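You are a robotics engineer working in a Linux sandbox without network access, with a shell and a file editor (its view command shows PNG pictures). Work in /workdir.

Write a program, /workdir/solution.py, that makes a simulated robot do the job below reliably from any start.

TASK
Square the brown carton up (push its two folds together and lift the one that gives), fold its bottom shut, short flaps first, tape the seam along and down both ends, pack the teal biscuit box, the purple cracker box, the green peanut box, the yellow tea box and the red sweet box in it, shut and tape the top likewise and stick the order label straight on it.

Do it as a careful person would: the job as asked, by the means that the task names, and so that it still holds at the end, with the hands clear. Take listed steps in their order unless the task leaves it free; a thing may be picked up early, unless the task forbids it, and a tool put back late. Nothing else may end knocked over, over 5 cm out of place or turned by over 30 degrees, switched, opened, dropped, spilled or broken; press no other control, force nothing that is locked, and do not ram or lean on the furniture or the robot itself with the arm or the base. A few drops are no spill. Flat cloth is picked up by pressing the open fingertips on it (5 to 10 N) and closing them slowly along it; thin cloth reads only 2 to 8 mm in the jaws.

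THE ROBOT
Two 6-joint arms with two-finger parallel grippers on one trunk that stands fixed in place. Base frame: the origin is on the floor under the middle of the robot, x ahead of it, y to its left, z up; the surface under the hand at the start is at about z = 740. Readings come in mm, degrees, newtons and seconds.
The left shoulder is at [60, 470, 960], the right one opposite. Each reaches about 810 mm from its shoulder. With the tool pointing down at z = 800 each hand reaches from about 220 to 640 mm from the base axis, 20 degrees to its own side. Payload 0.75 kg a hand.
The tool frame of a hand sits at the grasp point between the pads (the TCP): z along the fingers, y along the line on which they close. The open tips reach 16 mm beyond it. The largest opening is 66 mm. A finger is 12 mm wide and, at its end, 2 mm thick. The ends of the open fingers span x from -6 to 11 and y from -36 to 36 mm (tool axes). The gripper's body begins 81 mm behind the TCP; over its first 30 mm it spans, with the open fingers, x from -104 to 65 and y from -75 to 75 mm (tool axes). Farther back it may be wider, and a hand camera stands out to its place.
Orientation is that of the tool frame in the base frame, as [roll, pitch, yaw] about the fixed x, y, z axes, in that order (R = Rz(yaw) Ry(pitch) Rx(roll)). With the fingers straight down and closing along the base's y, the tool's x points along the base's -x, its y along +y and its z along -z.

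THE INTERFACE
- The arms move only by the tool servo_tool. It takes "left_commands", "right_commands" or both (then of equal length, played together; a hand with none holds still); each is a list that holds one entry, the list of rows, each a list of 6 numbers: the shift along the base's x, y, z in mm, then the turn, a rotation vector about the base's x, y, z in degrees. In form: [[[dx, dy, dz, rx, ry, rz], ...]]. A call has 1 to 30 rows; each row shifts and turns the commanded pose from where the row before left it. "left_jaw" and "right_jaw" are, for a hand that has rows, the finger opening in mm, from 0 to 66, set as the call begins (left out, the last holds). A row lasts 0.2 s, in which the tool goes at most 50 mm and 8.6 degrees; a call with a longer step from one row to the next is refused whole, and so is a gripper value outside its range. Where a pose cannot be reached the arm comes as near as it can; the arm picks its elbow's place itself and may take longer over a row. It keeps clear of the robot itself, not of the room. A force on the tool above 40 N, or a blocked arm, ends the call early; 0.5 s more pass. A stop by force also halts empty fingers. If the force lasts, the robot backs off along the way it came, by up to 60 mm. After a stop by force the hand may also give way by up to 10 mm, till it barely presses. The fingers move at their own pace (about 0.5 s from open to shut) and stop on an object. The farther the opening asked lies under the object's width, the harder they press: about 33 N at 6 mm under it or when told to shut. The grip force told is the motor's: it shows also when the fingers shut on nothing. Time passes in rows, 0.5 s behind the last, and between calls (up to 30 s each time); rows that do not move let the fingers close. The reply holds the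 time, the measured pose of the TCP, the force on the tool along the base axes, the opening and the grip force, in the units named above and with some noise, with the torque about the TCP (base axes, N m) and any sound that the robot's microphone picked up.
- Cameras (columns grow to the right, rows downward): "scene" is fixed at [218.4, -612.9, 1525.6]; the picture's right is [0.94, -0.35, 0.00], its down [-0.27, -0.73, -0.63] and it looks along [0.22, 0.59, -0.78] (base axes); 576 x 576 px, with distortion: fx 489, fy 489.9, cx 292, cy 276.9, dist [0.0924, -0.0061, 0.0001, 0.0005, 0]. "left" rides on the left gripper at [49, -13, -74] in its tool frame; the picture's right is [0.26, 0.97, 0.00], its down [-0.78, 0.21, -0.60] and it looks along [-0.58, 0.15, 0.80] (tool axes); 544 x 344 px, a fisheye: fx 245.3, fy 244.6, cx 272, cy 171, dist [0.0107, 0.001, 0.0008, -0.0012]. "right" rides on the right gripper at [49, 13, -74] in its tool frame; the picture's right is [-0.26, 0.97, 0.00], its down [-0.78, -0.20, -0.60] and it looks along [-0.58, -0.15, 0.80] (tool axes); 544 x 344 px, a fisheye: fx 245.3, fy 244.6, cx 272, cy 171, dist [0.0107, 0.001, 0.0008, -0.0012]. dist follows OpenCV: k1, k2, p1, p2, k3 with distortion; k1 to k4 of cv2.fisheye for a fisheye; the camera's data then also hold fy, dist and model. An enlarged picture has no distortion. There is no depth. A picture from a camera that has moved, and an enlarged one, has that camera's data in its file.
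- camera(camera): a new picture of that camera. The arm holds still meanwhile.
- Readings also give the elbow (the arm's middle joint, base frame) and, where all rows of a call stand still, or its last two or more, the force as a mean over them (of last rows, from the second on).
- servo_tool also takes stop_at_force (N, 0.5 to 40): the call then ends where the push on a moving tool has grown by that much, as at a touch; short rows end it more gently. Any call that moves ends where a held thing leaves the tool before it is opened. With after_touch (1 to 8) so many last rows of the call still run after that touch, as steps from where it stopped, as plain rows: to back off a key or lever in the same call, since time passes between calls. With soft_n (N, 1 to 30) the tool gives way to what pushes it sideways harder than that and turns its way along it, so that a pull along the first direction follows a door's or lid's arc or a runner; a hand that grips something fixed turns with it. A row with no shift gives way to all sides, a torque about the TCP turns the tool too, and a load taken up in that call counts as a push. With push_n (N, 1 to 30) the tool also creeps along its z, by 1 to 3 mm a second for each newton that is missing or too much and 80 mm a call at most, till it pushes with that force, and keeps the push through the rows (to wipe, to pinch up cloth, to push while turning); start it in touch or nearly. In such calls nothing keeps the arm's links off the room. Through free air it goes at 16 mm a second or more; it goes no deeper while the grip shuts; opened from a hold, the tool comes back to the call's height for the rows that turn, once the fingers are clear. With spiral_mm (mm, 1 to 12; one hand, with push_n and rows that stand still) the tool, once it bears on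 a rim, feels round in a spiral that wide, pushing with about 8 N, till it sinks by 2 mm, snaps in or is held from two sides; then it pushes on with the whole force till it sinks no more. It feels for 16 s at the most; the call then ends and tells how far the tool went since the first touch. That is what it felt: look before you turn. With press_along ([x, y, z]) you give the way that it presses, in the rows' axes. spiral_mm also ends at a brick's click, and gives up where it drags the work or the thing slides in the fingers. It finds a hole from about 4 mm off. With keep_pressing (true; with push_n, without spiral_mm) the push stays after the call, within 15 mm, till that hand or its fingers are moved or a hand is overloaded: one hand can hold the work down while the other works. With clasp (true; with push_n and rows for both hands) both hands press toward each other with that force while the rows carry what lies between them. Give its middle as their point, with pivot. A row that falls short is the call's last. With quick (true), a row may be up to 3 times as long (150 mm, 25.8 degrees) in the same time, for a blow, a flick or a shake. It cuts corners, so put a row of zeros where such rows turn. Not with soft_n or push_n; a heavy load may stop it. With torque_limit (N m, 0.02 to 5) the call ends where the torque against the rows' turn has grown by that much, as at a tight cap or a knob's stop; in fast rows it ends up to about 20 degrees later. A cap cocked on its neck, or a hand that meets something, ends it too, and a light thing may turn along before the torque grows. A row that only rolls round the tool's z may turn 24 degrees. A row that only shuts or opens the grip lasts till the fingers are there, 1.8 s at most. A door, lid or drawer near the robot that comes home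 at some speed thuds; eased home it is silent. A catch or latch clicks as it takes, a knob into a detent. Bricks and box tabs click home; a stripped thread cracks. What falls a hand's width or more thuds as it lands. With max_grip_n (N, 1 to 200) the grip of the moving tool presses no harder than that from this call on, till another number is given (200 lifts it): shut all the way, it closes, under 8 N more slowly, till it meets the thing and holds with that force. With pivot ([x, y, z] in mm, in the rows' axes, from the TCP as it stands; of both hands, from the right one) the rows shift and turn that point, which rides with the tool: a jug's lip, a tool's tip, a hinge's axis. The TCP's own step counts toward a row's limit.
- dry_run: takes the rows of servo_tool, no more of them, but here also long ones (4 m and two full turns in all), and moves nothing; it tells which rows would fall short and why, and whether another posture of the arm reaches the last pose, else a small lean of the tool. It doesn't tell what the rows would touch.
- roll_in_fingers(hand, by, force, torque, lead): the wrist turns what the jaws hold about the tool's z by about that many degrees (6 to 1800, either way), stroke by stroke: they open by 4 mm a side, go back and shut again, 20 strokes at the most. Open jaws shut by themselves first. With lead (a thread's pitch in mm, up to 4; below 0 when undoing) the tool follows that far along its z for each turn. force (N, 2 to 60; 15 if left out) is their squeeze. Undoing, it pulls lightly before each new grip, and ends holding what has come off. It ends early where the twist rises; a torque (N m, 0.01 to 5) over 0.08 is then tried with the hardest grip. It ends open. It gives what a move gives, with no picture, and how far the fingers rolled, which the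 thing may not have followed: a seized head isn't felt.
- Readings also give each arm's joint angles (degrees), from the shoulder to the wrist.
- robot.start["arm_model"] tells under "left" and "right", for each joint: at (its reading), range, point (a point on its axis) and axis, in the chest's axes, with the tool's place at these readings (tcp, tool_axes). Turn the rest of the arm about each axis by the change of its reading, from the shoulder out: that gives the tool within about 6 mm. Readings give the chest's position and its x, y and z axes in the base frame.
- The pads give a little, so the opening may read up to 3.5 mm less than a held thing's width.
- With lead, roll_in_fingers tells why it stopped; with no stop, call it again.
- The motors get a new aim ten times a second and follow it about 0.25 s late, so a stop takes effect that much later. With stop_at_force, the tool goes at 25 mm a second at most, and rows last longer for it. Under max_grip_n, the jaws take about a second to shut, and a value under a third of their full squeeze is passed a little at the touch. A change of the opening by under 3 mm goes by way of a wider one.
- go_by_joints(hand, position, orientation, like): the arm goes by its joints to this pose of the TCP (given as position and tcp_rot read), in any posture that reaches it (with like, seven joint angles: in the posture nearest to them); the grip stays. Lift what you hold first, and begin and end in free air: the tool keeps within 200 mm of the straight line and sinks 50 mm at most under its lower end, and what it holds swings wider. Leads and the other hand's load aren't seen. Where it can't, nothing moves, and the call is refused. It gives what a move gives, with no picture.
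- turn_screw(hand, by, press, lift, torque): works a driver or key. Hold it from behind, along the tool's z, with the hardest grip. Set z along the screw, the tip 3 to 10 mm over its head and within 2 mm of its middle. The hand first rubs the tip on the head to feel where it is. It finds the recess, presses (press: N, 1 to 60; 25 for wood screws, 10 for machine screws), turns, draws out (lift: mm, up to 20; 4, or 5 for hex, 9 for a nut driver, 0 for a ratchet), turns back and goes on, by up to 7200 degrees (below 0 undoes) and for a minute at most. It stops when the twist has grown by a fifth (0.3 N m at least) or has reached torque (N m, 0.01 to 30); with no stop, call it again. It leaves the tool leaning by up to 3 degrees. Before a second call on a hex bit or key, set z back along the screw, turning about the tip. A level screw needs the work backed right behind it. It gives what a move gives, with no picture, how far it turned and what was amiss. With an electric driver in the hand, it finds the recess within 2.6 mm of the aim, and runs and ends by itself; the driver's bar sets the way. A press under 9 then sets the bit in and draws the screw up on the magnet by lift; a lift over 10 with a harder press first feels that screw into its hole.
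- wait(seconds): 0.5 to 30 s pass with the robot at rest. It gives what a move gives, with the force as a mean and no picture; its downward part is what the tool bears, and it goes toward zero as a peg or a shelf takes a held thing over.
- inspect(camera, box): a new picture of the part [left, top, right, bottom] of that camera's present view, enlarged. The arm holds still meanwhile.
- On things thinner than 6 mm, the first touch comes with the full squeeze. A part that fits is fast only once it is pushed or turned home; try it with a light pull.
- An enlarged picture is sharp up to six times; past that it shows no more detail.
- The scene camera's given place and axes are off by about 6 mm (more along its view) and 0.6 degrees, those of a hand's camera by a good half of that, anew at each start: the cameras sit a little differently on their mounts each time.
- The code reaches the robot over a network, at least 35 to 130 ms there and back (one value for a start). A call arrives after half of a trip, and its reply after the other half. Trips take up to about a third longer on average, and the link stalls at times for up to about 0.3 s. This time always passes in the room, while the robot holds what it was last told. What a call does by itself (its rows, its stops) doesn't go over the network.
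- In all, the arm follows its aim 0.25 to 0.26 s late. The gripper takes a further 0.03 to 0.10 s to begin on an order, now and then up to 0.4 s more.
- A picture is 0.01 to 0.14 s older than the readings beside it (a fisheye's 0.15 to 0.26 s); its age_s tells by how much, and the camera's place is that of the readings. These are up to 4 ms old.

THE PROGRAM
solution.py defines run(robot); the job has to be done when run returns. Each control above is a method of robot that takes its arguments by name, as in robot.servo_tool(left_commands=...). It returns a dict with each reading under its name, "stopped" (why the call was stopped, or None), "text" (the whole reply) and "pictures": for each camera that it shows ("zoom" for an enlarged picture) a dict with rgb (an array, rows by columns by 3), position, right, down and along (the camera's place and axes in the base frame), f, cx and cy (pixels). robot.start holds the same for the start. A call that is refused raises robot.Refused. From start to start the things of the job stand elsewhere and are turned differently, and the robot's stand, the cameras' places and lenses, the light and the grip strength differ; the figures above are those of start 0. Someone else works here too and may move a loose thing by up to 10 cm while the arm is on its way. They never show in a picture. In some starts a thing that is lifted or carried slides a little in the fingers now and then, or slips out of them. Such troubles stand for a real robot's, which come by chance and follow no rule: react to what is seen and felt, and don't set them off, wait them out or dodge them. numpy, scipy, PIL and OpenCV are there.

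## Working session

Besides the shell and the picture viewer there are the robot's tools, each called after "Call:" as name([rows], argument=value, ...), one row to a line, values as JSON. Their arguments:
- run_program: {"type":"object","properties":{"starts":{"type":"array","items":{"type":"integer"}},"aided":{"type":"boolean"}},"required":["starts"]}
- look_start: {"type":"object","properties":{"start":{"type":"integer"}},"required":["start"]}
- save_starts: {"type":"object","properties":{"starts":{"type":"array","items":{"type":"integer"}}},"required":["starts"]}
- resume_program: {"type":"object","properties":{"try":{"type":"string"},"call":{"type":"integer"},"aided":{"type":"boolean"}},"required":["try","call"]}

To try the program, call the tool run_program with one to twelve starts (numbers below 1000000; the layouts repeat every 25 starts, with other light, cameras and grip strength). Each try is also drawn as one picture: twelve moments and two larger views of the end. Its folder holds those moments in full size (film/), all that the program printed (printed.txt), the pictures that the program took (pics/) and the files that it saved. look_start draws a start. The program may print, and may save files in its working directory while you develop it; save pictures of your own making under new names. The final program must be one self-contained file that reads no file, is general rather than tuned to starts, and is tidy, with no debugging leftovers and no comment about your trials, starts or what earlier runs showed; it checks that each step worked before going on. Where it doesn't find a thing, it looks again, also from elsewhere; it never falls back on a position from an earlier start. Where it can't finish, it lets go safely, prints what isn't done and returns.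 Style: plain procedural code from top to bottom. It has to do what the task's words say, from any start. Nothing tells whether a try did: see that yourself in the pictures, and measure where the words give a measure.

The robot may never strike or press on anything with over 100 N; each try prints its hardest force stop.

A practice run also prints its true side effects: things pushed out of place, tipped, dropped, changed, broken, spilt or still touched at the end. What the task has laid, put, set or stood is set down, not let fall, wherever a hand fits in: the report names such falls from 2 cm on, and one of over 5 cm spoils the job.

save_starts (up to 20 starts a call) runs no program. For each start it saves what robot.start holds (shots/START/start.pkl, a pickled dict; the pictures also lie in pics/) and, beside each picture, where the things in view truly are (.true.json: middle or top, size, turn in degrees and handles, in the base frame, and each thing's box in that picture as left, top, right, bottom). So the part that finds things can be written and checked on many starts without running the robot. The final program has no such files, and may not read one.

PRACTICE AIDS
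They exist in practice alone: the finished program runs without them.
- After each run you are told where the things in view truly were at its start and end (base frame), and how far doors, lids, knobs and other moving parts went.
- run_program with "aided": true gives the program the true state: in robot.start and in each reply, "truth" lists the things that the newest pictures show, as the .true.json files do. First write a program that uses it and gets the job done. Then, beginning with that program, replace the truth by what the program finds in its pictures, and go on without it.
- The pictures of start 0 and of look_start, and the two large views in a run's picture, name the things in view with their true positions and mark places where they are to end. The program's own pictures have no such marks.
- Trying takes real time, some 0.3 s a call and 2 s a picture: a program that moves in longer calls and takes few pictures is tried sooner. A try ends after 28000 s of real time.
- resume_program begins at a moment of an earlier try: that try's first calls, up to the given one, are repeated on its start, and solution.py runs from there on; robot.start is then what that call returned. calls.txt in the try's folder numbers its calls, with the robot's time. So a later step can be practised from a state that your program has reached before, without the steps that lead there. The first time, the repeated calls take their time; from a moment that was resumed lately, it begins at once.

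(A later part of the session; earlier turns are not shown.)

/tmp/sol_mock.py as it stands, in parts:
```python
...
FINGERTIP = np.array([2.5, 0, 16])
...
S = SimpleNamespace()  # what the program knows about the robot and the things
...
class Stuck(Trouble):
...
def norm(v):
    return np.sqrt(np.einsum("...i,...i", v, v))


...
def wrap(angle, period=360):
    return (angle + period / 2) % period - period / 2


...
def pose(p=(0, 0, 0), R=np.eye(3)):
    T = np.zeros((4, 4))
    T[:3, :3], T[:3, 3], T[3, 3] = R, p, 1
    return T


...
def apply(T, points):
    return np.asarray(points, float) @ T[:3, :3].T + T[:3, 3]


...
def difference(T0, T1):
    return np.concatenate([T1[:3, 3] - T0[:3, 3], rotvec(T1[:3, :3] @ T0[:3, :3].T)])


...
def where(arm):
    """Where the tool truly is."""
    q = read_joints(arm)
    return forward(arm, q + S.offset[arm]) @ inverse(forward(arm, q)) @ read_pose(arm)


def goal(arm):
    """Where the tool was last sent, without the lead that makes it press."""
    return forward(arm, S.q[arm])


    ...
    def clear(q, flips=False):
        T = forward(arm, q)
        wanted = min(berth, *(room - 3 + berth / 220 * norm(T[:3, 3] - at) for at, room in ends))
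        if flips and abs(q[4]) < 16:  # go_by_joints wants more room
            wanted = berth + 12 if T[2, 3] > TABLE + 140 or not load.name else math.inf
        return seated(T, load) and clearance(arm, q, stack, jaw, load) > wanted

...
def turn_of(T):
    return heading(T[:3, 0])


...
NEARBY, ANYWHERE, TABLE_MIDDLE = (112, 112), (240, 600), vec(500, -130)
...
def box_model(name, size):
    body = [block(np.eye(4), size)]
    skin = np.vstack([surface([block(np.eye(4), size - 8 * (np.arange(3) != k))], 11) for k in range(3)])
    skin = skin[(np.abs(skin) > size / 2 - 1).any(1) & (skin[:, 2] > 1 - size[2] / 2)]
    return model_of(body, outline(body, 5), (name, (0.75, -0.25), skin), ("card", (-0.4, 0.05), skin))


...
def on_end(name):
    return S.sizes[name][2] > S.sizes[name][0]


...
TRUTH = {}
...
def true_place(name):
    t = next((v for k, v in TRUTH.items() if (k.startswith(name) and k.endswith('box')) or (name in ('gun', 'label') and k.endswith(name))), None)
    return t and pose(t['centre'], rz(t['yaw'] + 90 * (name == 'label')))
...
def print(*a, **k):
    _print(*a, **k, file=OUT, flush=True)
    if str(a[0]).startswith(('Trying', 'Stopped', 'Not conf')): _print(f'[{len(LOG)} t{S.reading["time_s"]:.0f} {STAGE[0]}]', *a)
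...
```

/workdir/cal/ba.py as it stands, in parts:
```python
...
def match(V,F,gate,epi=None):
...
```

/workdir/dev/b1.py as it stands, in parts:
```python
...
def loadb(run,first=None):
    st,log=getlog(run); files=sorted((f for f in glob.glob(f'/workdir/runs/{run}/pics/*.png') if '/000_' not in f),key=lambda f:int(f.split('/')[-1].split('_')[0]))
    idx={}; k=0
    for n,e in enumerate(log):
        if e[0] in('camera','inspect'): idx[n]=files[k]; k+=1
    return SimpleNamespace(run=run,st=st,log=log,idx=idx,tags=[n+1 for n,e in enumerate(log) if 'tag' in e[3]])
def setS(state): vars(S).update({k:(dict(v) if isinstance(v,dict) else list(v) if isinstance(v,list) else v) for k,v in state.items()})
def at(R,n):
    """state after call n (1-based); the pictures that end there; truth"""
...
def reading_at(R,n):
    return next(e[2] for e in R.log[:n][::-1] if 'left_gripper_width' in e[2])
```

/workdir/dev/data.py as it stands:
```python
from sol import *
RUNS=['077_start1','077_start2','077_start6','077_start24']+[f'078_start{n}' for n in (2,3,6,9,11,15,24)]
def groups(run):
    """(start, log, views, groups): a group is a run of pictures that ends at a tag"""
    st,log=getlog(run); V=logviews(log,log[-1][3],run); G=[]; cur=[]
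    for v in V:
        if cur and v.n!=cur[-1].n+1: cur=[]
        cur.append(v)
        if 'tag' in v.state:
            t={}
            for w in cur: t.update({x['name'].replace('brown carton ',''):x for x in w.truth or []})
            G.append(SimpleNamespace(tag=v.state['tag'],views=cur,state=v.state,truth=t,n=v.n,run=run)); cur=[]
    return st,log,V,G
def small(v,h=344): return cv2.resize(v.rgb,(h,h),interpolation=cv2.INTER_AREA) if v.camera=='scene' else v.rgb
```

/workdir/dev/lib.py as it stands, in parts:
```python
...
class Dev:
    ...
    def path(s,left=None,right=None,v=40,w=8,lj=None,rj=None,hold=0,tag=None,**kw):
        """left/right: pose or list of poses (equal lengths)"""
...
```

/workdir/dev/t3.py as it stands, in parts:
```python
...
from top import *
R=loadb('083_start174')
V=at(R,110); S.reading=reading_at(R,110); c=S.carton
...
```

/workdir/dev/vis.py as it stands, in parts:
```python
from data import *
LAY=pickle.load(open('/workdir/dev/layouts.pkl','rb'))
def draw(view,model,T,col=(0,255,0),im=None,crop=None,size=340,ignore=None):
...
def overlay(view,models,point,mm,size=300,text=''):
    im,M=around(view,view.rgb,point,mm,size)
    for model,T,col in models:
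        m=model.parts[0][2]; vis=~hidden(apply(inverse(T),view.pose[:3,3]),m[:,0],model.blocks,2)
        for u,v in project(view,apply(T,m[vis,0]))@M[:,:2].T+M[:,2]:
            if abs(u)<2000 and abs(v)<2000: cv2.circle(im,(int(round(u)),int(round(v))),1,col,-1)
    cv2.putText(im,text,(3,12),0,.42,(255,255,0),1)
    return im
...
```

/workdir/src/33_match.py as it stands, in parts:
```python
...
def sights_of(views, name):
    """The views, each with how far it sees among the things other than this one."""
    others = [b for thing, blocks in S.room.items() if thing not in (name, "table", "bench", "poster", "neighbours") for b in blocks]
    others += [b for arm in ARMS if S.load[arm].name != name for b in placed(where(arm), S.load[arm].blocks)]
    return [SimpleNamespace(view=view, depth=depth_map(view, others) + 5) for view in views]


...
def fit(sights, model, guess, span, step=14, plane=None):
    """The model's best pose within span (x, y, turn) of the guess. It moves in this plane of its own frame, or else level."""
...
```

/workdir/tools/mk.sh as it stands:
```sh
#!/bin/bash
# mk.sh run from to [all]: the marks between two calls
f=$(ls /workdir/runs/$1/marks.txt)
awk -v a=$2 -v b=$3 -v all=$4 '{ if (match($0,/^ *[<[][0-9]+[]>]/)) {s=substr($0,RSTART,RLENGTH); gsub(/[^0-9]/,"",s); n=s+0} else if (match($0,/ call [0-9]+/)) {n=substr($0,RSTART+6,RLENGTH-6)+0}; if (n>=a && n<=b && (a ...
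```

```bash
cd /workdir && cat > dev/t5.py <<'E'
import sys; sys.path.insert(0,'/workdir/dev')
from b1 import *
from vis import overlay
ims=[]
for a in sys.argv[1:]:
    run,n,name=a.split(':'); n=int(n); R=loadb('083_start'+run)
    V=at(R,n); S.reading=reading_at(R,n); T0=S.place[name]; Tt=true_place(name); m=box_model(name,S.sizes[name])
    print(a,'noted',T0[:2,3],turn_of(T0),'true',Tt[:2,3],turn_of(Tt),'q',{k:v.round() for k,v in S.q.items()})
    for W in [V]+[[v] for v in V]:
        f=fit(sights_of(W,name),m,T0,(*NEARBY,90)); print('   ',[v.camera for v in W],round(f.score),f.pose[:2,3],round(turn_of(f.pose),1),np.round(f.parts,2).ravel())
        if len(W)==2: both_=f.pose
    for v in V: ims.append(overlay(v,[(m,both_,(0,255,0)),(m,Tt,(255,0,0))],Tt[:3,3],260,380,f'{a} {v.camera}'))
put(ims,2 if len(ims)<5 else 4)
E
timeout 200 python3 dev/t5.py 161:485:teal 161:499:teal; for r in 167 168; do grep -n -B8 "missed" runs/083_start$r/marks.txt | cut -c1-170 | grep -v "area" | tail -9; done
```

```text
161:485:teal noted [582.2  72.1] -44.54568116722235 true [579.  72.] 140.0 q {'left': array([ 36.,  48.,  56.,   3.,  57., -10.]), 'right': array([ 60., -48., 136.,   0.,  72.,   0.])}
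    ['scene', 'left'] 156 [583.1  72.1] -37.4 [0.6 1.2 0.8 1.  0.1 1. ]
    ['scene'] 126 [583.1  73.9] -40.6 [0.8 0.7 0.8 0.6 0.  0.6]
    ['left'] 112 [583.1  67.8] -41.4 [0.8 0.6 1.  0.4 0.  0.4]
161:499:teal noted [588.4  70.4] -39.77292961359138 true [584.  68.] 140.0 q {'left': array([36., 46., 66.,  3., 34., -6.]), 'right': array([ 60., -48., 136.,   0.,  72.,   0.])}
    ['scene', 'left'] 119 [586.6  67.8] -48.5 [0.5 1.1 0.8 1.  0.1 1. ]
    ['scene'] 122 [588.4  69.5] -39.8 [0.8 0.6 0.8 0.6 0.  0.6]
    ['left'] 67 [584.   61.6] -42.2 [0.9 0.3 0.9 0.3 0.  0.3]
310-  <628> red sl ok [147] 0.77/1.2 0.95/1.0 0.01/1.0 [497. 159.] h43 moved 1,0,0 err 5,2,0.3 0.3s
311-[635] gripped |L [ 154 -298   14] e[-2 -1  2] r1 F[-14  -3   0] w39
312-[636] lifted |L [ 156 -297   83] e[-1  0  1] r0 F[-1 -1 -7] w39
313-== put_box ['left', 'red'] call 636 t 1081 cpu 107
314-== pack_box ['right', 'red'] call 641 t 1091 cpu 107
315-== pick_box ['right', 'red'] call 641 t 1091 cpu 107
316-  <646> red sr ok [110] 0.71/1.0 0.93/1.0 0.02/1.0 [348.  88.] h-116 moved 4,-2,1 err 8,-1,2.3 0.3s
317-[653] gripped |R [ 214 -163   23] e[ 1 -4  7] r1 F[-1  3  4] w60
318:Trying again: the fingers missed the red box.
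233-  <510> red sl ok [140] 0.74/1.2 0.91/1.1 0.03/1.1 [628. 160.] h-30 moved 4,0,-1 err -4,-2,-2.0 0.3s
234-[515] gripped |L [ 347 -150   11] e[ 1 -1 -1] r0 F[ 3 12  4] w39
235-[516] lifted |L [ 349 -145   80] e[ 1 -1 -1] r0 F[ 0 -3 -7] w39
236-== put_box ['left', 'red'] call 516 t 908 cpu 112
237-== pack_box ['right', 'red'] call 523 t 918 cpu 112
238-== pick_box ['right', 'red'] call 523 t 918 cpu 112
239-  <528> red sr ok [100] 0.67/1.0 0.94/0.9 0.02/0.9 [346.  89.] h-113 moved 1,-1,4 err -3,-2,3.7 0.3s
240-[533] gripped |R [230  88  22] e[3 1 6] r1 F[2 0 3] w60
241:Trying again: the fingers missed the red box.
```

View /workdir/view/m.png

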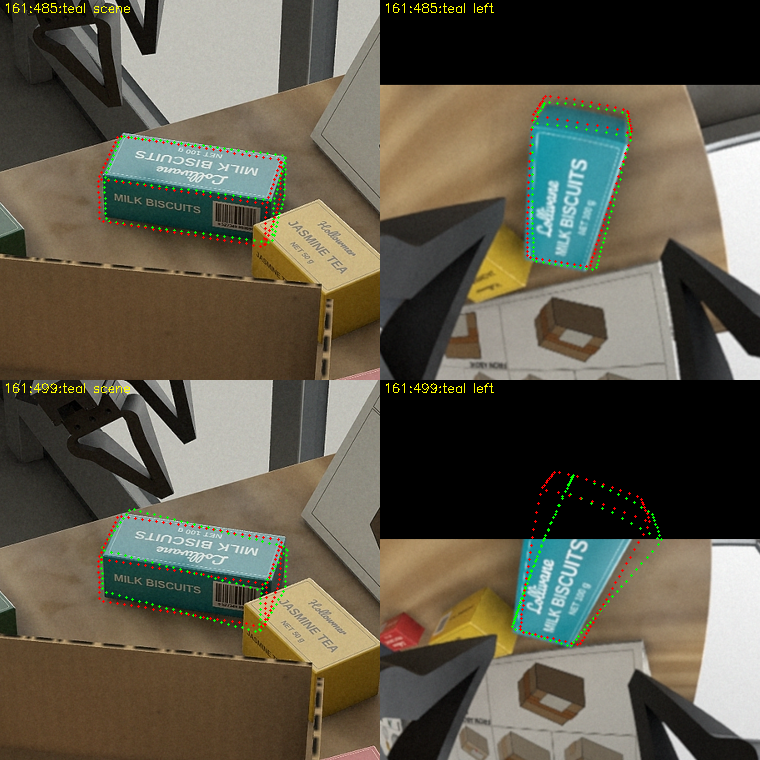

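```bash
cd /workdir && cat > dev/t6.py <<'E'
import sys,re; sys.path.insert(0,'/workdir/dev')
from b1 import *
out=[]
for run in sorted(glob.glob('/workdir/runs/08[13]_*'))[int(sys.argv[1])::2]:
    run=run.split('/')[-1]; L=open(f'/workdir/runs/{run}/marks.txt').read().split('\n'); R=None
    for i,l in enumerate(L):
        m=re.match(r"== pick_box \['(\w+)', '(\w+)'\]",l)
        if not m: continue
        arm,name=m.groups(); a=re.match(r'  <(\d+)> '+name+r' \w+ ok',L[i+1]); b=re.match(r'\[(\d+)\] gripped.* w(\d+)',L[i+2])
        if not(a and b) or int(b.group(2))>54: continue
        R=R or loadb(run); n,g=int(a.group(1)),int(b.group(1))
        V=at(R,n); S.reading=reading_at(R,n); T0=S.place[name]; Tt=true_place(name)
        if Tt is None or on_end(name): continue
        model=box_model(name,S.sizes[name]); joint=fit(sights_of(V,name),model,T0,(*NEARBY,90))
        if norm((joint.pose-Tt)[:2,3])>25: continue
        own=[v for v in V if v.camera==arm]
        if not own: continue
        o=fit(sights_of(own,name),model,joint.pose,(7,7,8),7); sc=fit(sights_of(V[:1],name),model,joint.pose,(7,7,8),7)
        setS(R.log[g-1][3]); S.reading=R.log[g-1][2]; TRUTH.clear(); TRUTH.update({x['name']:x for x in S.reading['truth']}); Ta=true_place(name)
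        if Ta is None: continue
        W=where(arm); y=W[:3,1]; p=apply(W,FINGERTIP)
        def lat(T): n_=T[:3,1]*np.sign(T[:3,1]@y); return (p-T[:3,3])@n_
        want=lat(Tt)-lat(Ta)   # what the estimate should have given
        print(run[-3:],n,arm[0],name,'%.1f %.1f %.1f'%tuple(lat(f.pose)-want for f in (joint,o,sc)),round(o.score),'%.2f %.2f'%tuple(o.parts[0]),round(sc.score),'yaw %.1f %.1f'%tuple(wrap(turn_of(f.pose)-turn_of(Tt),180) for f in (joint,o)),'along %.1f'%((o.pose-joint.pose)[:3,3]@joint.pose[:3,0]),flush=True)
E
(timeout 280 python3 dev/t6.py 0 > /tmp/a0 2>&1 & timeout 280 python3 dev/t6.py 1 > /tmp/a1 2>&1; wait); python3 - <<'E'
import numpy as np
L=[l.split() for l in open('/tmp/a0').read().split('\n')+open('/tmp/a1').read().split('\n') if 'yaw' in l]
A=np.array([[float(x) for x in l[4:11]]+[float(l[12]),float(l[13]),float(l[15])] for l in L]); print(len(A)); np.set_printoptions(precision=1,suppress=True)
print('mean',A.mean(0)); print('rms',np.sqrt((A**2).mean(0))); print('p95',np.percentile(abs(A),95,0))
for l,a in zip(L,A):
    if abs(a[:2]).max()>5 or abs(a[7:9]).max()>6 or abs(a[9])>9: print(' '.join(l))
E
tail -n 3 /tmp/a0 | cut -c1-200
```

```text
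161
mean [ 0.1  0.  -0.1 56.1  0.7  0.4 77.4 -0.1 -0.2  0. ]
rms [ 2.8  3.   3.6 59.7  0.7  0.4 90.1  1.5  3.4  1.1]
p95 [  2.4   2.8   5.3  99.    0.9   0.7 139.    3.2   7.2   2.4]
129 304 l green 0.4 0.0 0.4 38 0.58 0.34 100 yaw 0.7 -7.2 along 0.6
129 408 l red 1.2 0.7 0.8 44 0.48 0.56 92 yaw 0.3 -7.2 along 2.8
145 513 l purple 1.3 -0.5 1.3 40 0.46 0.34 43 yaw -0.2 -6.9 along -0.0
145 645 l red 0.3 0.1 1.5 37 0.54 0.43 0 yaw -6.7 -6.7 along 0.9
155 474 l red -0.1 0.2 -0.1 42 0.66 0.42 84 yaw 0.7 -6.7 along 1.2
163 275 r teal -1.3 -0.7 0.4 48 0.62 0.32 141 yaw -0.8 8.0 along 0.1
163 303 l purple 0.0 -4.7 1.1 76 0.39 0.64 136 yaw -1.6 -7.4 along 0.4
165 307 l purple 0.2 -4.5 -0.9 78 0.36 0.57 136 yaw 1.0 -7.3 along 0.6
165 393 r teal -1.2 0.4 -1.2 52 0.68 0.32 161 yaw 0.2 6.6 along 2.6
165 447 r yellow -0.2 1.3 0.1 47 0.53 0.37 120 yaw 0.0 6.3 along -1.2
167 543 r yellow -1.7 0.5 -2.2 48 0.41 0.46 121 yaw 0.5 8.8 along 3.5
170 315 l purple -1.2 -2.9 -2.6 46 0.45 0.36 35 yaw -1.0 -6.9 along 2.4
172 288 l green -0.6 -2.8 -0.6 40 0.44 0.37 101 yaw -0.1 -9.0 along -2.5
137 306 r teal -0.9 -1.1 -7.1 40 0.70 0.28 3 yaw 0.2 6.6 along 1.8
137 353 r green -1.3 -0.8 -4.2 36 0.58 0.32 4 yaw 8.0 7.0 along 0.0
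142 396 r green -0.5 -0.2 -5.3 34 0.60 0.31 23 yaw 0.0 9.9 along 0.6
149 301 l green 0.1 -0.4 0.4 43 0.58 0.40 87 yaw 0.9 -7.0 along -0.7
149 394 l teal 0.6 0.6 0.6 41 0.61 0.27 157 yaw -0.1 -9.6 along -0.3
149 433 l red -0.4 -1.3 -1.1 42 0.49 0.51 84 yaw -0.1 -6.3 along 1.8
161 600 l teal -5.7 -6.7 -15.8 102 0.85 0.48 106 yaw 0.2 -2.2 along 3.7
161 646 r teal 32.0 33.4 33.6 28 0.87 0.15 0 yaw -0.4 -0.4 along -1.0
168 483 r yellow -0.1 0.9 0.3 44 0.62 0.34 94 yaw 0.0 6.3 along 0.8
172 342 l purple 0.8 0.3 0.8 42 0.76 0.22 127 yaw 0.2 1.0 along 0.9
172 370 l red 0.2 0.2 0.7 65 0.74 0.57 70 yaw -0.7 -0.7 along 0.0
172 388 l red -0.4 -0.8 -1.2 43 0.57 0.48 94 yaw -1.1 -6.0 along 0.9
```

```bash
cd /workdir && cat > dev/t7.py <<'E'
import sys,re; sys.path.insert(0,'/workdir/dev')
from b1 import *
for run in sorted(glob.glob('/workdir/runs/08[013]_*')):
    run=run.split('/')[-1]; L=open(f'/workdir/runs/{run}/marks.txt').read().split('\n'); R=None; ok=[]
    for i,l in enumerate(L):
        m=re.match(r"== pick_box \['(\w+)', '(\w+)'\]",l)
        if not m: continue
        arm,name=m.groups(); b=re.match(r'\[(\d+)\] gripped.* w(\d+)',L[i+2])
        if not b: continue
        R=R or loadb(run); g=int(b.group(1)); missed='missed' in L[i+3]
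        if not missed: continue
        k=g
        while R.log[k-1][2].get(arm+'_gripper_width',66)<int(R.log[g-5][2].get(arm+'_gripper_width',55))-3 and k>g-3: k-=1
        out=[]
        for c in (k-1,k):
            setS(R.log[c-1][3]); S.reading=r=R.log[c-1][2]; W=where(arm); out.append((W,np.array(r[arm+'_moment']),np.array(r[arm+'_contact_force']),(W-goal(arm))[2,3],difference(goal(arm),W)[3:]@W[:3,0]))
        TRUTH.clear(); TRUTH.update({x['name']:x for x in R.log[k-2][2]['truth']}); T=true_place(name); (W0,M0,F0,_,r0),(W,M,F,e,r1)=out
        lat=(T[:3,3]-apply(W0,FINGERTIP))@(T[:3,1]*np.sign(T[:3,1]@W[:3,1])) if T is not None else 99
        print(run[-3:],g,k,arm[0],name,'box at tool y %.0f'%lat,'dMx %.2f'%((M-M0)@W[:3,0]),'Mx %.2f'%(M@W[:3,0]),'dF',((F-F0)@W[:3,:3]).round(),'ez %.0f'%e,'rx %.1f'%(r1-r0),'w',r[arm+'_gripper_width'])
E
timeout 280 python3 dev/t7.py
```

```text
107 469 468 l yellow box at tool y -6 dMx 0.02 Mx -0.30 dF [ 1. 16.  7.] ez -1 rx 0.1 w 65.8
107 485 484 l yellow box at tool y -6 dMx 0.29 Mx 0.29 dF [-2. -3. -9.] ez 0 rx 0.0 w 66.0
107 500 499 l yellow box at tool y -6 dMx -0.00 Mx 0.31 dF [ 0.  0. -0.] ez -1 rx -0.0 w 66.0
107 514 513 l yellow box at tool y -8 dMx 0.03 Mx 0.31 dF [-1.  1. -0.] ez 1 rx -0.0 w 66.0
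107 530 529 l yellow box at tool y -8 dMx 0.01 Mx 0.28 dF [ -0. -16.  -8.] ez 1 rx -0.1 w 66.0
142 267 267 r teal box at tool y -3 dMx 0.39 Mx 0.22 dF [-8. 16.  4.] ez 5 rx -0.3 w 66.0
145 579 578 l red box at tool y -2 dMx 0.08 Mx -0.21 dF [1. 8. 1.] ez 1 rx 0.2 w 60.1
145 608 607 l red box at tool y 2 dMx -0.11 Mx 0.08 dF [-1.  7. -1.] ez 1 rx 0.1 w 60.1
145 633 632 l red box at tool y -2 dMx -0.03 Mx -0.27 dF [-0.  0.  1.] ez -0 rx 0.1 w 60.1
149 291 291 l teal box at tool y 4 dMx -0.01 Mx -0.20 dF [-10.   5. -10.] ez 10 rx -0.6 w 66.0
161 489 489 l teal box at tool y -2 dMx 0.57 Mx 0.65 dF [ -6.   1. -15.] ez 17 rx 0.1 w 65.9
161 504 504 l teal box at tool y -3 dMx 0.65 Mx 0.60 dF [ 13.  -6. -34.] ez 17 rx 0.1 w 65.9
161 518 518 l teal box at tool y -0 dMx 0.46 Mx 0.44 dF [-12.   1.  -6.] ez 18 rx -0.1 w 65.9
161 533 533 l teal box at tool y -1 dMx 0.60 Mx 0.57 dF [ 14.  -7. -38.] ez 18 rx 0.0 w 65.9
161 548 548 l teal box at tool y -1 dMx 0.50 Mx 0.44 dF [ -1.  -1. -14.] ez 18 rx 0.0 w 65.9
161 561 561 l teal box at tool y -6 dMx 0.47 Mx 0.47 dF [-5.  0. -9.] ez 18 rx -0.2 w 65.9
161 575 575 l teal box at tool y -4 dMx 0.40 Mx 0.46 dF [-10.   0.  -7.] ez 18 rx 0.0 w 65.9
161 590 590 l teal box at tool y -6 dMx 0.43 Mx 0.43 dF [  4.  -2. -27.] ez 18 rx 0.0 w 65.9
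161 626 626 r teal box at tool y 3 dMx 0.13 Mx 0.05 dF [-17.   2.   1.] ez 6 rx 0.0 w 65.9
161 651 650 r teal box at tool y -2 dMx -0.00 Mx -0.01 dF [ 3.  1. -1.] ez -2 rx -0.1 w 65.9
161 799 799 l yellow box at tool y -0 dMx -0.14 Mx 0.16 dF [ -5. -18. -10.] ez 13 rx 2.2 w 65.7
167 653 653 r red box at tool y 6 dMx 0.08 Mx 0.05 dF [-13.   1.   5.] ez 6 rx -0.0 w 60.1
168 533 533 r red box at tool y -4 dMx 0.06 Mx 0.03 dF [  7.   2. -12.] ez 6 rx 0.1 w 60.1
```

```bash
cd /workdir && tools/mk.sh 083_start161 530 805 | cut -c1-170 | grep -v "^== recover\|^== peer" | awk 'NR<=200' | grep -v "carton s" | head -90; cat src/10_robot.py | sed -n 25,183p
```

```text
Trying again: the fingers missed the teal box.
  <539> teal s ok [115, 68, 11] 0.84/0.6 0.81/0.5 0.01/0.5 [603.  57.] h-38 moved 6,-1,10 err 4,1,-0.2 0.4s
== pick_box ['left', 'teal'] call 539 t 977 cpu 152
  <543> teal sl ok [117] 0.46/0.9 0.82/0.9 0.06/0.9 [602.  56.] h-48 moved -1,-2,-10 err 3,-0,-9.7 0.3s
Trying again: the fingers missed the teal box.
  <554> teal s ok [113, 67, 18] 0.83/0.6 0.79/0.5 0.01/0.5 [608.  54.] h-38 moved 6,-2,10 err 4,2,-0.2 0.5s
== pick_box ['left', 'teal'] call 554 t 998 cpu 154
  <558> teal sl ok [132] 0.40/1.2 0.82/1.1 0.07/1.1 [607.  52.] h-44 moved -2,-2,-6 err 3,0,-5.8 0.3s
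Trying again: the fingers missed the teal box.
  <567> teal s ok [109, 63, 25] 0.80/0.6 0.77/0.5 0.01/0.5 [614.  50.] h-37 moved 7,-2,6 err 4,2,-0.4 0.5s
== pick_box ['left', 'teal'] call 567 t 1017 cpu 155
  <571> teal sl ok [127] 0.37/1.1 0.81/1.1 0.07/1.1 [613.  46.] h-45 moved -1,-4,-7 err 3,-2,-7.5 0.4s
Trying again: the fingers missed the teal box.
  <581> teal s ok [107, 66, 23] 0.79/0.6 0.76/0.5 0.00/0.5 [619.  45.] h-37 moved 6,-1,8 err 4,1,-0.6 0.4s
== pick_box ['left', 'teal'] call 581 t 1037 cpu 156
  <585> teal sl ok [123] 0.40/1.1 0.79/1.1 0.06/1.1 [618.  46.] h-41 moved -1,1,-5 err 3,2,-5.4 0.4s
Trying again: the fingers missed the teal box.
  <596> teal s ok [110, 68, 19] 0.78/0.6 0.80/0.5 0.00/0.5 [624.  42.] h-37 moved 6,-4,5 err 3,2,-0.6 0.5s
== pick_box ['left', 'teal'] call 596 t 1058 cpu 157
  <600> teal sl ok [127] 0.48/1.0 0.79/0.9 0.05/0.9 [620.  34.] h-36 moved -4,-9,1 err -1,-6,0.2 0.3s
== put_box ['left', 'teal'] call 607 t 1072 cpu 157
== pack_box ['right', 'teal'] call 614 t 1083 cpu 158
== pick_box ['right', 'teal'] call 614 t 1083 cpu 158
  <619> teal sr ok [46] 0.82/0.2 0.91/0.2 0.05/0.2 [351. -12.] h-125 moved 6,3,-3 err 3,2,-1.2 0.4s
Trying again: the fingers missed the teal box.
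  <632> teal s ok [20, 24, 20] 0.89/0.2 0.36/0.1 0.36/0.1 [376.  -0.] h-103 moved 24,12,22 err 28,14,21.0 0.5s
== pack_box ['right', 'teal'] call 632 t 1107 cpu 159
== pick_box ['right', 'teal'] call 632 t 1107 cpu 159
  <636> teal sr ok [27] 0.79/0.2 0.87/0.1 0.07/0.1 [354. -14.] h-123 moved -22,-14,-20 err 6,-0,1.1 0.4s
Trying again: the teal box is not where it was.
  <642> teal s ok [20, 22, 16] 0.85/0.2 0.43/0.2 0.34/0.2 [376.   4.] h-102 moved 23,18,21 err 28,18,21.8 0.5s
== pack_box ['right', 'teal'] call 642 t 1121 cpu 160
== pick_box ['right', 'teal'] call 642 t 1121 cpu 160
  <646> teal sr ok [23] 0.78/0.2 0.89/0.1 0.08/0.1 [351. -13.] h-124 moved -25,-18,-22 err 3,1,-0.4 0.3s
Trying again: the fingers missed the teal box.
  <657> teal s NO [12, 12, 5] 0.83/0.2 0.14/0.1 0.73/0.1 [376.   4.] h-102 moved 0,0,0 err 24,30,34.8 0.5s
  <662> teal ls ok [121, 104, 59] 0.80/0.7 0.85/0.5 0.00/0.5 [363. -27.] h-138 moved -13,-32,-36 err 10,-1,-1.0 0.7s
== pack_box ['right', 'teal'] call 662 t 1152 cpu 162
== pick_box ['right', 'teal'] call 662 t 1152 cpu 162
  <666> teal sr ok [41] 0.83/0.2 0.95/0.2 0.01/0.2 [356. -25.] h-137 moved -7,3,1 err 3,1,-0.2 0.3s
== pick_box ['left', 'green'] call 689 t 1188 cpu 164
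  <694> green sl ok [76] 0.53/1.1 0.52/0.9 0.02/0.9 [431. 100.] h94 moved 1,-8,1 err 6,-4,-2.8 0.3s
== put_box ['left', 'green'] call 701 t 1206 cpu 165
== pack_box ['right', 'green'] call 707 t 1213 cpu 165
== pick_box ['right', 'green'] call 707 t 1213 cpu 165
  <712> green sr ok [40] 0.65/0.4 0.62/0.3 0.10/0.3 [347.  27.] h35 moved 2,7,0 err 4,1,-1.2 0.3s
== pull_box ['right', 'yellow'] call 731 t 1247 cpu 167
  <735> yellow sr ok [78] 0.80/0.7 0.66/0.5 0.57/0.5 [616. -43.] h-86 moved 0,-2,-1 err 4,2,-0.7 0.3s
  <746> yellow sr ok [45, 19, 3] 0.74/0.5 0.59/0.3 0.63/0.3 [571. -47.] h-85 moved -1,0,1 err 4,1,-0.7 0.6s
   -> pulled to [570.6 -46.7] -85
== pick_box ['right', 'yellow'] call 746 t 1263 cpu 169
  <750> yellow sr ok [81] 0.67/0.7 0.87/0.4 0.25/0.4 [572. -46.] h-86 moved 1,1,-1 err 5,2,-1.7 0.3s
== put_box ['right', 'yellow'] call 756 t 1277 cpu 169
== pack_box ['right', 'yellow'] call 765 t 1294 cpu 169
== pick_box ['right', 'yellow'] call 765 t 1294 cpu 169
  <769> yellow sr ok [54] 0.58/0.5 0.92/0.3 0.25/0.3 [378.  56.] h-144 moved -2,1,2 err 3,2,0.7 0.3s
  [775] STOP stopped in row 9 (right hand): the held thing left the tool; the commanded pose is now the measured one
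Trying again: the right arm was stopped: stopped in row 9 (right hand): the held thing left the tool; the commanded pose is now the measured one.
  <781> yellow s ok [0, 3, 28] 0.51/0.5 0.68/0.4 0.60/0.4 [447.  69.] h-151 END moved 44,117,-18 err -25,-55,-4.2 0.5s
== pick_box ['right', 'yellow'] call 781 t 1317 cpu 171
  <785> yellow sr NO [41] 0.18/1.2 0.68/1.0 0.37/1.0 [447.  69.] h-151 END moved 0,0,0 err -25,-55,-4.2 0.3s
Trying again: the yellow box is not where it was.
  <791> yellow s ok [95, 60, 35] 0.81/0.8 0.77/0.6 0.49/0.6 [475. 127.] h-147 moved 29,58,4 err 3,3,-0.0 0.4s
== pick_box ['left', 'yellow'] call 791 t 1332 cpu 172
  <795> yellow sl ok [166] 0.64/1.3 0.85/1.0 0.30/1.0 [475. 126.] h-147 moved 0,-1,0 err 3,2,-0.0 0.3s
Stopped: the fingers missed the yellow box. Not done: packing the boxes, shutting and taping its top, labelling it.
    """Where the tool truly is."""
    q = read_joints(arm)
    return forward(arm, q + S.offset[arm]) @ inverse(forward(arm, q)) @ read_pose(arm)


def goal(arm):
    """Where the tool was last sent, without the lead that makes it press."""
    return forward(arm, S.q[arm])


def opening(arm):
    return S.reading[arm + "_gripper_width"]


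def restart_from_reading(arm):
    S.command[arm] = read_pose(arm)
    S.q[arm] = read_joints(arm) + S.offset[arm]
    S.force[arm] = np.zeros(3)
    S.trim[arm] = np.zeros(6)


def by_joints(arm, command, q):
    """Sets the command outright; the arm goes there by its joints. Only in free air."""
    reply = call("go_by_joints", hand=arm, position=command[:3, 3].tolist(), like=np.insert(q - S.offset[arm], 2, 0).tolist(),
                 orientation=Rotation.from_matrix(command[:3, :3]).as_euler("xyz", degrees=True).tolist())
    S.command[arm], S.q[arm], S.force[arm], S.trim[arm] = command, q, np.zeros(3), np.zeros(6)
    if reply["stopped"]:
        restart_from_reading(arm)
        raise Trouble(f"the {arm} arm was stopped: {reply['stopped']}")


def take_over(robot):
    """Sets both arms' commands to known poses."""
    S.robot, S.reading = robot, robot.start
    S.offset, S.mount, S.trim, S.slack = ({arm: np.zeros(6) for arm in ARMS} for _ in range(4))
    S.load = dict.fromkeys(ARMS, EMPTY)
    S.command, S.q, S.force = {}, {}, {}
    S.scene_error, S.room, S.parking = np.zeros(6), furniture(), dict.fromkeys(ARMS, PARK)
    S.place, S.home, S.doubted, S.sizes, S.rivals, S.mislaid = {}, {}, {}, dict(BOXES), [], set()
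    S.packed, S.doubts, S.random, S.fold_height = [], [], np.random.default_rng(0), 1.2
    for arm in ARMS:
        restart_from_reading(arm)
    for arm in ARMS:
        by_joints(arm, S.command[arm], S.q[arm])


def pressing(target, force):
    """A waypoint at which the hand presses on the work with this force."""
    return target, np.asarray(force, float)


def spell_out(starts, paths, speed, turn):
    """Rows of (joint angles, force) for each arm. Poses are joined by straight lines, joint angles evenly."""
    rows = {arm: [starts[arm]] for arm in paths}
    for k in range(max(map(len, paths.values()))):
        legs, count = {}, 1
        for arm, path in paths.items():
            point = path[min(k, len(path) - 1)]
            target, force = point if isinstance(point, tuple) else (point, np.zeros(3))
            q0, force0 = rows[arm][-1]
            T0 = forward(arm, q0)
            if target.ndim == 1:
                way = [forward(arm, q0 + (target - q0) * t) for t in np.linspace(0, 1, 9)]
                steps = 8 * np.array([difference(a, b) for a, b in zip(way, way[1:])])
                size = max(norm(steps[:, :3]).max() / speed, norm(steps[:, 3:]).max() / turn,
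                           np.abs(target - q0).max() / (1.5 * turn))
                step = target - q0
            else:
                step = difference(T0, target)
                size = max(norm(step[:3]) / speed, norm(step[3:]) / turn)
            count = max(count, math.ceil(size - 1e-6), math.ceil(norm(force - force0) / 6))
            legs[arm] = target.ndim, q0, T0, step, force0, force
        for arm, (kind, q0, T0, step, force0, force) in legs.items():
            for t in np.arange(1, count + 1) / count:
                q = q0 + step * t if kind == 1 else nearest(arm, stepped(T0, step * t), rows[arm][-1][0])
                if q is None:
                    raise Trouble(f"the {arm} arm does not reach")
                rows[arm].append((q, force0 + (force - force0) * t))
    return rows


def servo_pose(arm, q, force, slack, trim):
    """The command that brings the arm to q against its weight, its friction and the work."""
    load = S.load[arm]
    weight = weight_torques(arm, q)
    work = torques(arm, q, force, load.contact) + torques(arm, q, UP * load.weight, load.centre)
    lead = SAG * weight + np.degrees(work / STIFFNESS) + (FRICTION + LOAD_FRICTION * np.abs(weight)) * slack
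    return forward(arm, q - S.offset[arm] + trim + lead)


def rows_for(paths, speed, turn):
    """The rows of the arms' commands, each with the state that it leaves. A nearly straight elbow moves slowly."""
    rows = spell_out({arm: (S.q[arm], S.force[arm]) for arm in paths}, paths, speed, turn)
    plan, last = [], {arm: (S.command[arm], S.slack[arm], S.trim[arm]) for arm in paths}
    for k in range(1, len(next(iter(rows.values())))):
        now, steps, parts = {}, {}, 1
        for arm in paths:
            q, force = rows[arm][k]
            change = q - rows[arm][k - 1][0]
            slack = np.clip(last[arm][1] + change / 0.25, -1, 1)
            trim = last[arm][2] * np.exp(-np.abs(change) / 15)
            now[arm] = servo_pose(arm, q, force, slack, trim), slack, trim
            steps[arm] = step = difference(last[arm][0], now[arm][0])
            elbow = abs(change[2]) / np.interp(q[2], (30, 45, 70), (1.2, 2.5, 15)) if S.load[arm].weight > HEAVY else 0
            parts = max(parts, math.ceil(max(norm(step[:3]) / 49, norm(step[3:]) / 8.5, elbow)))
        plan += [{arm: (steps[arm] / parts, stepped(last[arm][0], steps[arm] * part / parts), *now[arm][1:], *rows[arm][k])
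                  for arm in paths} for part in range(1, parts + 1)]
        last = now
    return plan


def move(left=None, right=None, speed=36, turn=7, jaws=None, hold=0, patience=2, **limits):
    """Runs the arms through their waypoints together. Tells why it was stopped, if it was.

    In an outstretched arm with a heavy load the joints' friction may read as a large force, so that arm goes on more slowly.
    """
    paths = {arm: path if isinstance(path, list) else [path] for arm, path in zip(ARMS, (left, right)) if path is not None}
    plan = rows_for(paths, speed, turn)
    plan += [{arm: (np.zeros(6), *plan[-1][arm][1:]) for arm in paths}] * hold
    while batch := plan[:30]:
        arguments = {arm + "_commands": [[row[arm][0].tolist() for row in batch]] for arm in paths}
        arguments.update({arm + "_jaw": float(width) for arm, width in (jaws or {}).items()})
        for arm in paths:
            S.command[arm], S.slack[arm], S.trim[arm], S.q[arm], S.force[arm] = batch[-1][arm][1:]
        reply = call("servo_tool", **arguments, **limits)
        short = re.search(r"row (\d+):.*short by ([\d.]+) mm", reply["text"])
        if reply["stopped"] or short and float(short[2]) > 10:
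            for arm in paths:
                restart_from_reading(arm)
            forced = re.search(r"row (\d+).*force on the tool", reply["stopped"] or "")
            if forced and patience and all(S.load[arm].weight > HEAVY and S.q[arm][2] < 58 for arm in paths):
                rest = {arm: [row[arm][-2:] for row in plan[int(forced[1]) - 1:]] for arm in paths}
                return move(**rest, speed=speed / 2, turn=turn / 2, jaws=jaws, patience=patience - 1, **limits)
            return reply["stopped"] or "out of reach"
        done = int(short[1]) if short else len(batch)
        for arm in paths:
            S.command[arm], S.slack[arm], S.trim[arm], S.q[arm], S.force[arm] = batch[done - 1][arm][1:]
        plan = plan[done:]
    return None


def go(arm, path, jaw=None, **options):
    return move(**{arm: path}, jaws=None if jaw is None else {arm: jaw}, **options)


def settle(*arms, within=2.0):
    """Trims the commands till the hands, in free air, truly are where they were sent."""
    for _ in range(4):
        off = [arm for arm in arms if norm(where(arm)[:3, 3] - goal(arm)[:3, 3]) > within]
        if not off:
            return
        for arm in off:
            reached = nearest(arm, where(arm), S.q[arm])
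            error = S.q[arm] - (read_joints(arm) + S.offset[arm] if reached is None or abs(reached[4]) < 15 else reached)
            error[np.abs(error) < (0.08, 0.08, 0.1, 0.25, 0.25, 0.4)] = 0
            reverses = error * S.slack[arm] < 0
            S.trim[arm] = S.trim[arm] + error * np.where(reverses, 0.5, 1)
            S.slack[arm] = np.where(error == 0, S.slack[arm], np.sign(error))
        move(**{arm: pressing(S.q[arm], S.force[arm]) for arm in off})
```

```bash
cd /workdir && grep -n "STOP" runs/083_start164/marks.txt | cut -c1-190; tools/mk.sh 083_start164 500 600 all | cut -c1-180 | grep -v "area\|tape " | head -90
```

```text
22:  [41] STOP stopped in row 5 (right hand): the force on the tool passed its limit at 48 N (the readings are from after the stop); the commanded pose is now the measured one
28:  [63] STOP stopped in row 5 (right hand): the force on the tool passed its limit at 47 N (the readings are from after the stop); the commanded pose is now the measured one
74:  [154] STOP stopped in row 6 (right hand): the held thing left the tool; the commanded pose is now the measured one
224:  [480] STOP stopped in row 4 (left hand): the held thing left the tool; the commanded pose is now the measured one
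254:  [569] STOP stopped in row 16 (right hand): the force on the tool passed its limit at 45 N (the readings are from after the stop); the commanded pose is now the measured one
260:  [583] STOP stopped in row 15 (right hand): the force on the tool passed its limit at 46 N (the readings are from after the stop); the commanded pose is now the measured one
266:  [597] STOP stopped in row 16 (right hand): the force on the tool passed its limit at 43 N (the readings are from after the stop); the commanded pose is now the measured one
272:  [610] STOP stopped in row 17 (right hand): the force on the tool passed its limit at 46 N (the readings are from after the stop); the commanded pose is now the measured one
278:  [623] STOP stopped in row 20 (right hand): the force on the tool passed its limit at 47 N (the readings are from after the stop); the commanded pose is now the measured one
[500] gripped |L [ 279 -289   15] e[-1 -1  3] r1 F[-1 -5  0] w39
[501] lifted |L [ 289 -286   76] e[ 0  1 -4] r0 F[-2 -7 -6] w39
== put_box ['left', 'red'] call 501 t 846 cpu 97
== pack_box ['left', 'red'] call 507 t 857 cpu 97
== pick_box ['left', 'red'] call 507 t 857 cpu 97
  <511> red sl ok [45] 0.65/0.4 0.96/0.4 0.02/0.4 [344. 199.] h-24 moved -1,4,-5 err 10,2,-3.9 0.4s
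[519] gripped |L [200  11  17] e[2 1 1] r0 F[-3 -3 -1] w40
[520] lifted |L [198  14  87] e[-2  0  2] r0 F[ 1 -1 -8] w40
  <524> carton sl ok [74, 43, 67] 0.53/0.4 0.93/0.5 [369.  -7.] h89 legs 0 [0, 0, 0, 0] moved -1,-0,0 err 4,3,1.8 TRUE h88 legs 0 [0, 1, 7, 0] 0.7s
[530] in |L [ -2 -44 115] e[-2  0  2] r0 F[ 1  0 -6] w40
[531] down |L [ -1 -43  71] e[-1  1  3] r0 F[-2 -1  4] w40
[532] released |L [ -1 -44  70] e[-1  0  3] r1 F[-3 -1  4] w51
  <536> carton sl ok [74, 58, 73] 0.52/0.5 0.93/0.6 [368.  -7.] h90 legs 0 [0, 0, 0, 0] moved -1,-0,0 err 3,3,2.1 TRUE h88 legs 0 [0, 1, 7, 0] 0.7s
  <538> carton s ok [71, 46, 65] 0.54/0.4 0.92/0.4 [369.  -7.] h89 legs 0 [0, 0, 0, 0] moved 1,0,-0 err 4,3,2.2 TRUE h87 legs 0 [0, 1, 7, 0] 0.5s
== best_place [] call 538 t 894 cpu 99
   -> [ 395. -110.] 148
== slide_carton [] call 538 t 894 cpu 103
  <549> carton slr ok [61, 59, 60] 0.42/0.6 0.87/0.5 [370.  -6.] h89 legs 0 [0, 0, 0, 0] moved 1,1,-1 err 5,4,1.6 TRUE h87 legs 0 [0, 1, 7, 0] 0.8s
[551] clasped |L [117  -2  69] e[ 4 -4 -1] r1 F[23 10 11] w60 |R [-119   -6   71] e[-5 -6  1] r1 F[-19   5   7] w0
[552] moved |L [-44  69  69] e[ 1 -2 -1] r1 F[14 10  4] w60 |R [-168 -130   71] e[-7 -6  1] r1 F[-10   5   3] w0
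  <562> carton sr ok [113, 112, 114, 108, 113] 0.45/0.9 0.92/0.7 [ 400. -105.] h147 legs 0 [0, 0, 0, 0] moved 5,5,-1 err 9,4,1.0 TRUE h146 legs 0 [0, 1, 7, 0] 1.0s
== fold_short_flap [0] call 562 t 938 cpu 105
  <564> carton s ok [68, 68, 68] 0.44/0.6 0.93/0.5 [ 400. -104.] h147 legs 0 [0, 0, 0, 0] moved -0,1,-0 err 10,5,1.0 TRUE h146 legs 0 [0, 1, 7, 0] 0.5s
  [569] STOP stopped in row 16 (right hand): the force on the tool passed its limit at 45 N (the readings are from after the stop); the commanded pose is now the measured one
Trying again: the right arm was stopped: stopped in row 16 (right hand): the force on the tool passed its limit at 45 N (the readings are from after the stop); the commanded pose i
== recover [] call 569 t 950 cpu 106
  <577> carton sr ok [105, 106, 106, 106, 106, 101, 103] 0.45/0.9 0.92/0.7 [ 389. -101.] h147 legs 0 [0, 0, 0, 0] moved -12,3,1 err 8,4,1.6 TRUE h146 legs 0 [2, 1, 7, 0] 1.3s
== fold_short_flap [0] call 577 t 960 cpu 107
  <579> carton s ok [57, 55, 57] 0.42/0.6 0.88/0.5 [ 389. -100.] h147 legs 0 [0, 0, 0, 0] moved 0,2,-1 err 9,5,1.2 TRUE h146 legs 0 [2, 1, 7, 0] 0.5s
  [583] STOP stopped in row 15 (right hand): the force on the tool passed its limit at 46 N (the readings are from after the stop); the commanded pose is now the measured one
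Trying again: the right arm was stopped: stopped in row 15 (right hand): the force on the tool passed its limit at 46 N (the readings are from after the stop); the commanded pose i
== recover [] call 583 t 972 cpu 108
  <591> carton sr ok [107, 106, 106, 106, 106, 100, 102] 0.45/0.9 0.92/0.7 [380. -99.] h146 legs 0 [0, 0, 0, 0] moved -9,1,-0 err 8,4,1.7 TRUE h145 legs 0 [2, 1, 7, 0] 1.4s
== fold_short_flap [0] call 591 t 981 cpu 110
  <593> carton s ok [52, 52, 55] 0.41/0.6 0.90/0.5 [382. -95.] h146 legs 0 [0, 0, 0, 0] moved 2,4,-0 err 11,8,1.6 TRUE h145 legs 0 [2, 1, 7, 0] 0.4s
  [597] STOP stopped in row 16 (right hand): the force on the tool passed its limit at 43 N (the readings are from after the stop); the commanded pose is now the measured one
Trying again: the right arm was stopped: stopped in row 16 (right hand): the force on the tool passed its limit at 43 N (the readings are from after the stop); the commanded pose i
== recover [] call 597 t 993 cpu 110
```

```bash
cd /workdir && tools/mk.sh 083_start164 270 500 all | cut -c1-190 | grep -v "area\|tape " | grep "carton\|==\|STOP\|Trying" | head -60; grep -h -o "legs 0 \[[-0-9, ]*\] [0-9.]*s$" runs/08[13]_*/marks.txt | sed 's/ [0-9.]*s$//' | awk -F'[][,]' '($2<10 && $3<10 && ($4>2 && $4<30 || $5>2 && $5<30 || $2>2 || $3>2))' | sort | uniq -c | sort -k1 -n -r | head -30
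```

```text
== peer [] call 270 t 488 cpu 58
  <277> carton sr ok [151, 151, 151] 0.52/0.9 0.94/0.5 [ 396. -136.] h146 legs 74 [90, 90, 90, 90] moved 0,0,0 err 10,3,0.0 TRUE h146 legs 74 [97, 94, 90, 90] 0.7s
== best_place [] call 277 t 498 cpu 58
== turn_over [] call 277 t 498 cpu 81
  <286> carton sl ok [54, 52, 53] 0.44/0.5 0.83/0.3 [ 395. -137.] h145 legs 74 [90, 90, 90, 90] moved -1,-1,-1 err 9,2,-1.4 TRUE h146 legs 74 [97, 94, 90, 90] 0.6s
  <297> carton s ok [73, 72, 74, -2, 7] 0.54/0.4 0.97/0.4 [370.  -8.] h90 legs 0 [0, 0, 0, 0] moved -5,2,0 err 3,2,2.4 TRUE h88 legs 0 [0, 0, 7, 0] 0.8s
== pack_box ['left', 'teal'] call 297 t 569 cpu 83
== pick_box ['left', 'teal'] call 297 t 569 cpu 83
    2: ease 38 q [ 50  20 111 -41  24  61]..[ 50  29 111 -30  33  73] carton -1
    0: ease 41 q [ 46  23 100 -14  35  42]..[ 46  32 102 -11  45  44] carton -1
    3: ease 23 q [  45   26   96    8   60 -152]..[  45   34   99    9   70 -151] purple 14 carton -2
    1: ease 42 q [ 48  21 106 -24  29  50]..[ 48  30 107 -19  38  56] carton -2
    4: ease 21 q [  43   30   90   10   67 -154]..[  44   37   93   11   77 -153] purple 14 carton -2
    5: ease 19 q [  42   34   85   13   74 -156]..[  42   41   88   13   84 -154] purple 14 carton -2
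Trying again: the left hand cannot get at the teal box.
== recover [] call 301 t 577 cpu 84
== pack_box ['left', 'yellow'] call 306 t 588 cpu 84
== pick_box ['left', 'yellow'] call 306 t 588 cpu 84
  <323> carton sl ok [78, 76, 77] 0.54/0.4 0.97/0.5 [370. -11.] h90 legs 0 [0, 0, 0, 0] moved 0,-3,-1 err 4,2,1.6 TRUE h88 legs 0 [0, 1, 7, 0] 0.7s
== peer [] call 335 t 622 cpu 85
  <339> carton sl ok [77, 76, 77] 0.52/0.5 0.97/0.6 [370. -11.] h90 legs 0 [0, 0, 0, 0] moved 0,1,0 err 5,3,1.8 TRUE h88 legs 0 [0, 1, 7, 0] 0.7s
== pack_box ['left', 'purple'] call 339 t 631 cpu 86
== pick_box ['left', 'purple'] call 339 t 631 cpu 86
  <355> carton sl ok [76, 64, 74] 0.54/0.4 0.96/0.5 [370. -11.] h90 legs 0 [0, 0, 0, 0] moved 0,-1,0 err 4,2,1.6 TRUE h88 legs 0 [0, 1, 7, 0] 0.7s
  <369> carton sl ok [73, 73, 74] 0.51/0.5 0.96/0.6 [370. -13.] h89 legs 0 [0, 0, 0, 0] moved 1,-2,-1 err 5,2,1.3 TRUE h88 legs 0 [0, 1, 7, 0] 0.7s
== pick_box ['left', 'teal'] call 369 t 670 cpu 89
== put_box ['left', 'teal'] call 381 t 685 cpu 89
== pack_box ['left', 'teal'] call 386 t 692 cpu 89
== pick_box ['left', 'teal'] call 386 t 692 cpu 89
  <404> carton sl ok [73, 72, 73] 0.53/0.4 0.94/0.5 [370. -13.] h90 legs 0 [0, 0, 0, 0] moved -1,0,0 err 4,2,1.5 TRUE h88 legs 0 [0, 1, 7, 0] 0.7s
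  <416> carton sl ok [68, 69, 70] 0.50/0.5 0.93/0.6 [368.  -7.] h90 legs 0 [0, 0, 0, 0] moved -2,6,0 err 3,3,2.1 TRUE h88 legs 0 [0, 1, 7, 0] 0.7s
== pick_box ['left', 'green'] call 416 t 734 cpu 92
== put_box ['left', 'green'] call 430 t 751 cpu 92
== pack_box ['left', 'green'] call 436 t 761 cpu 92
== pick_box ['left', 'green'] call 436 t 761 cpu 92
  <457> carton sl ok [71, 60, 70] 0.52/0.4 0.93/0.5 [369.  -7.] h89 legs 0 [0, 0, 0, 0] moved 1,-1,-1 err 4,2,1.5 TRUE h88 legs 0 [0, 1, 7, 0] 0.6s
== peer [] call 466 t 792 cpu 94
  <470> carton sl ok [73, 52, 54] 0.51/0.5 0.93/0.6 [369.  -7.] h89 legs 0 [0, 0, 0, 0] moved 0,1,0 err 4,3,1.9 TRUE h87 legs 0 [0, 1, 7, 0] 0.7s
== pick_box ['left', 'red'] call 470 t 805 cpu 95
  [480] STOP stopped in row 4 (left hand): the held thing left the tool; the commanded pose is now the measured one
Trying again: the left arm was stopped: stopped in row 4 (left hand): the held thing left the tool; the commanded pose is now the measured one.
== recover [] call 480 t 819 cpu 95
== pick_box ['left', 'red'] call 486 t 828 cpu 96
     74 legs 0 [2, 1, 7, 0]
     14 legs 0 [0, 1, 7, 0]
      6 legs 0 [0, 0, 0, 4]
      2 legs 0 [1, 1, 7, 0]
      1 legs 0 [0, 0, 7, 0]
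```

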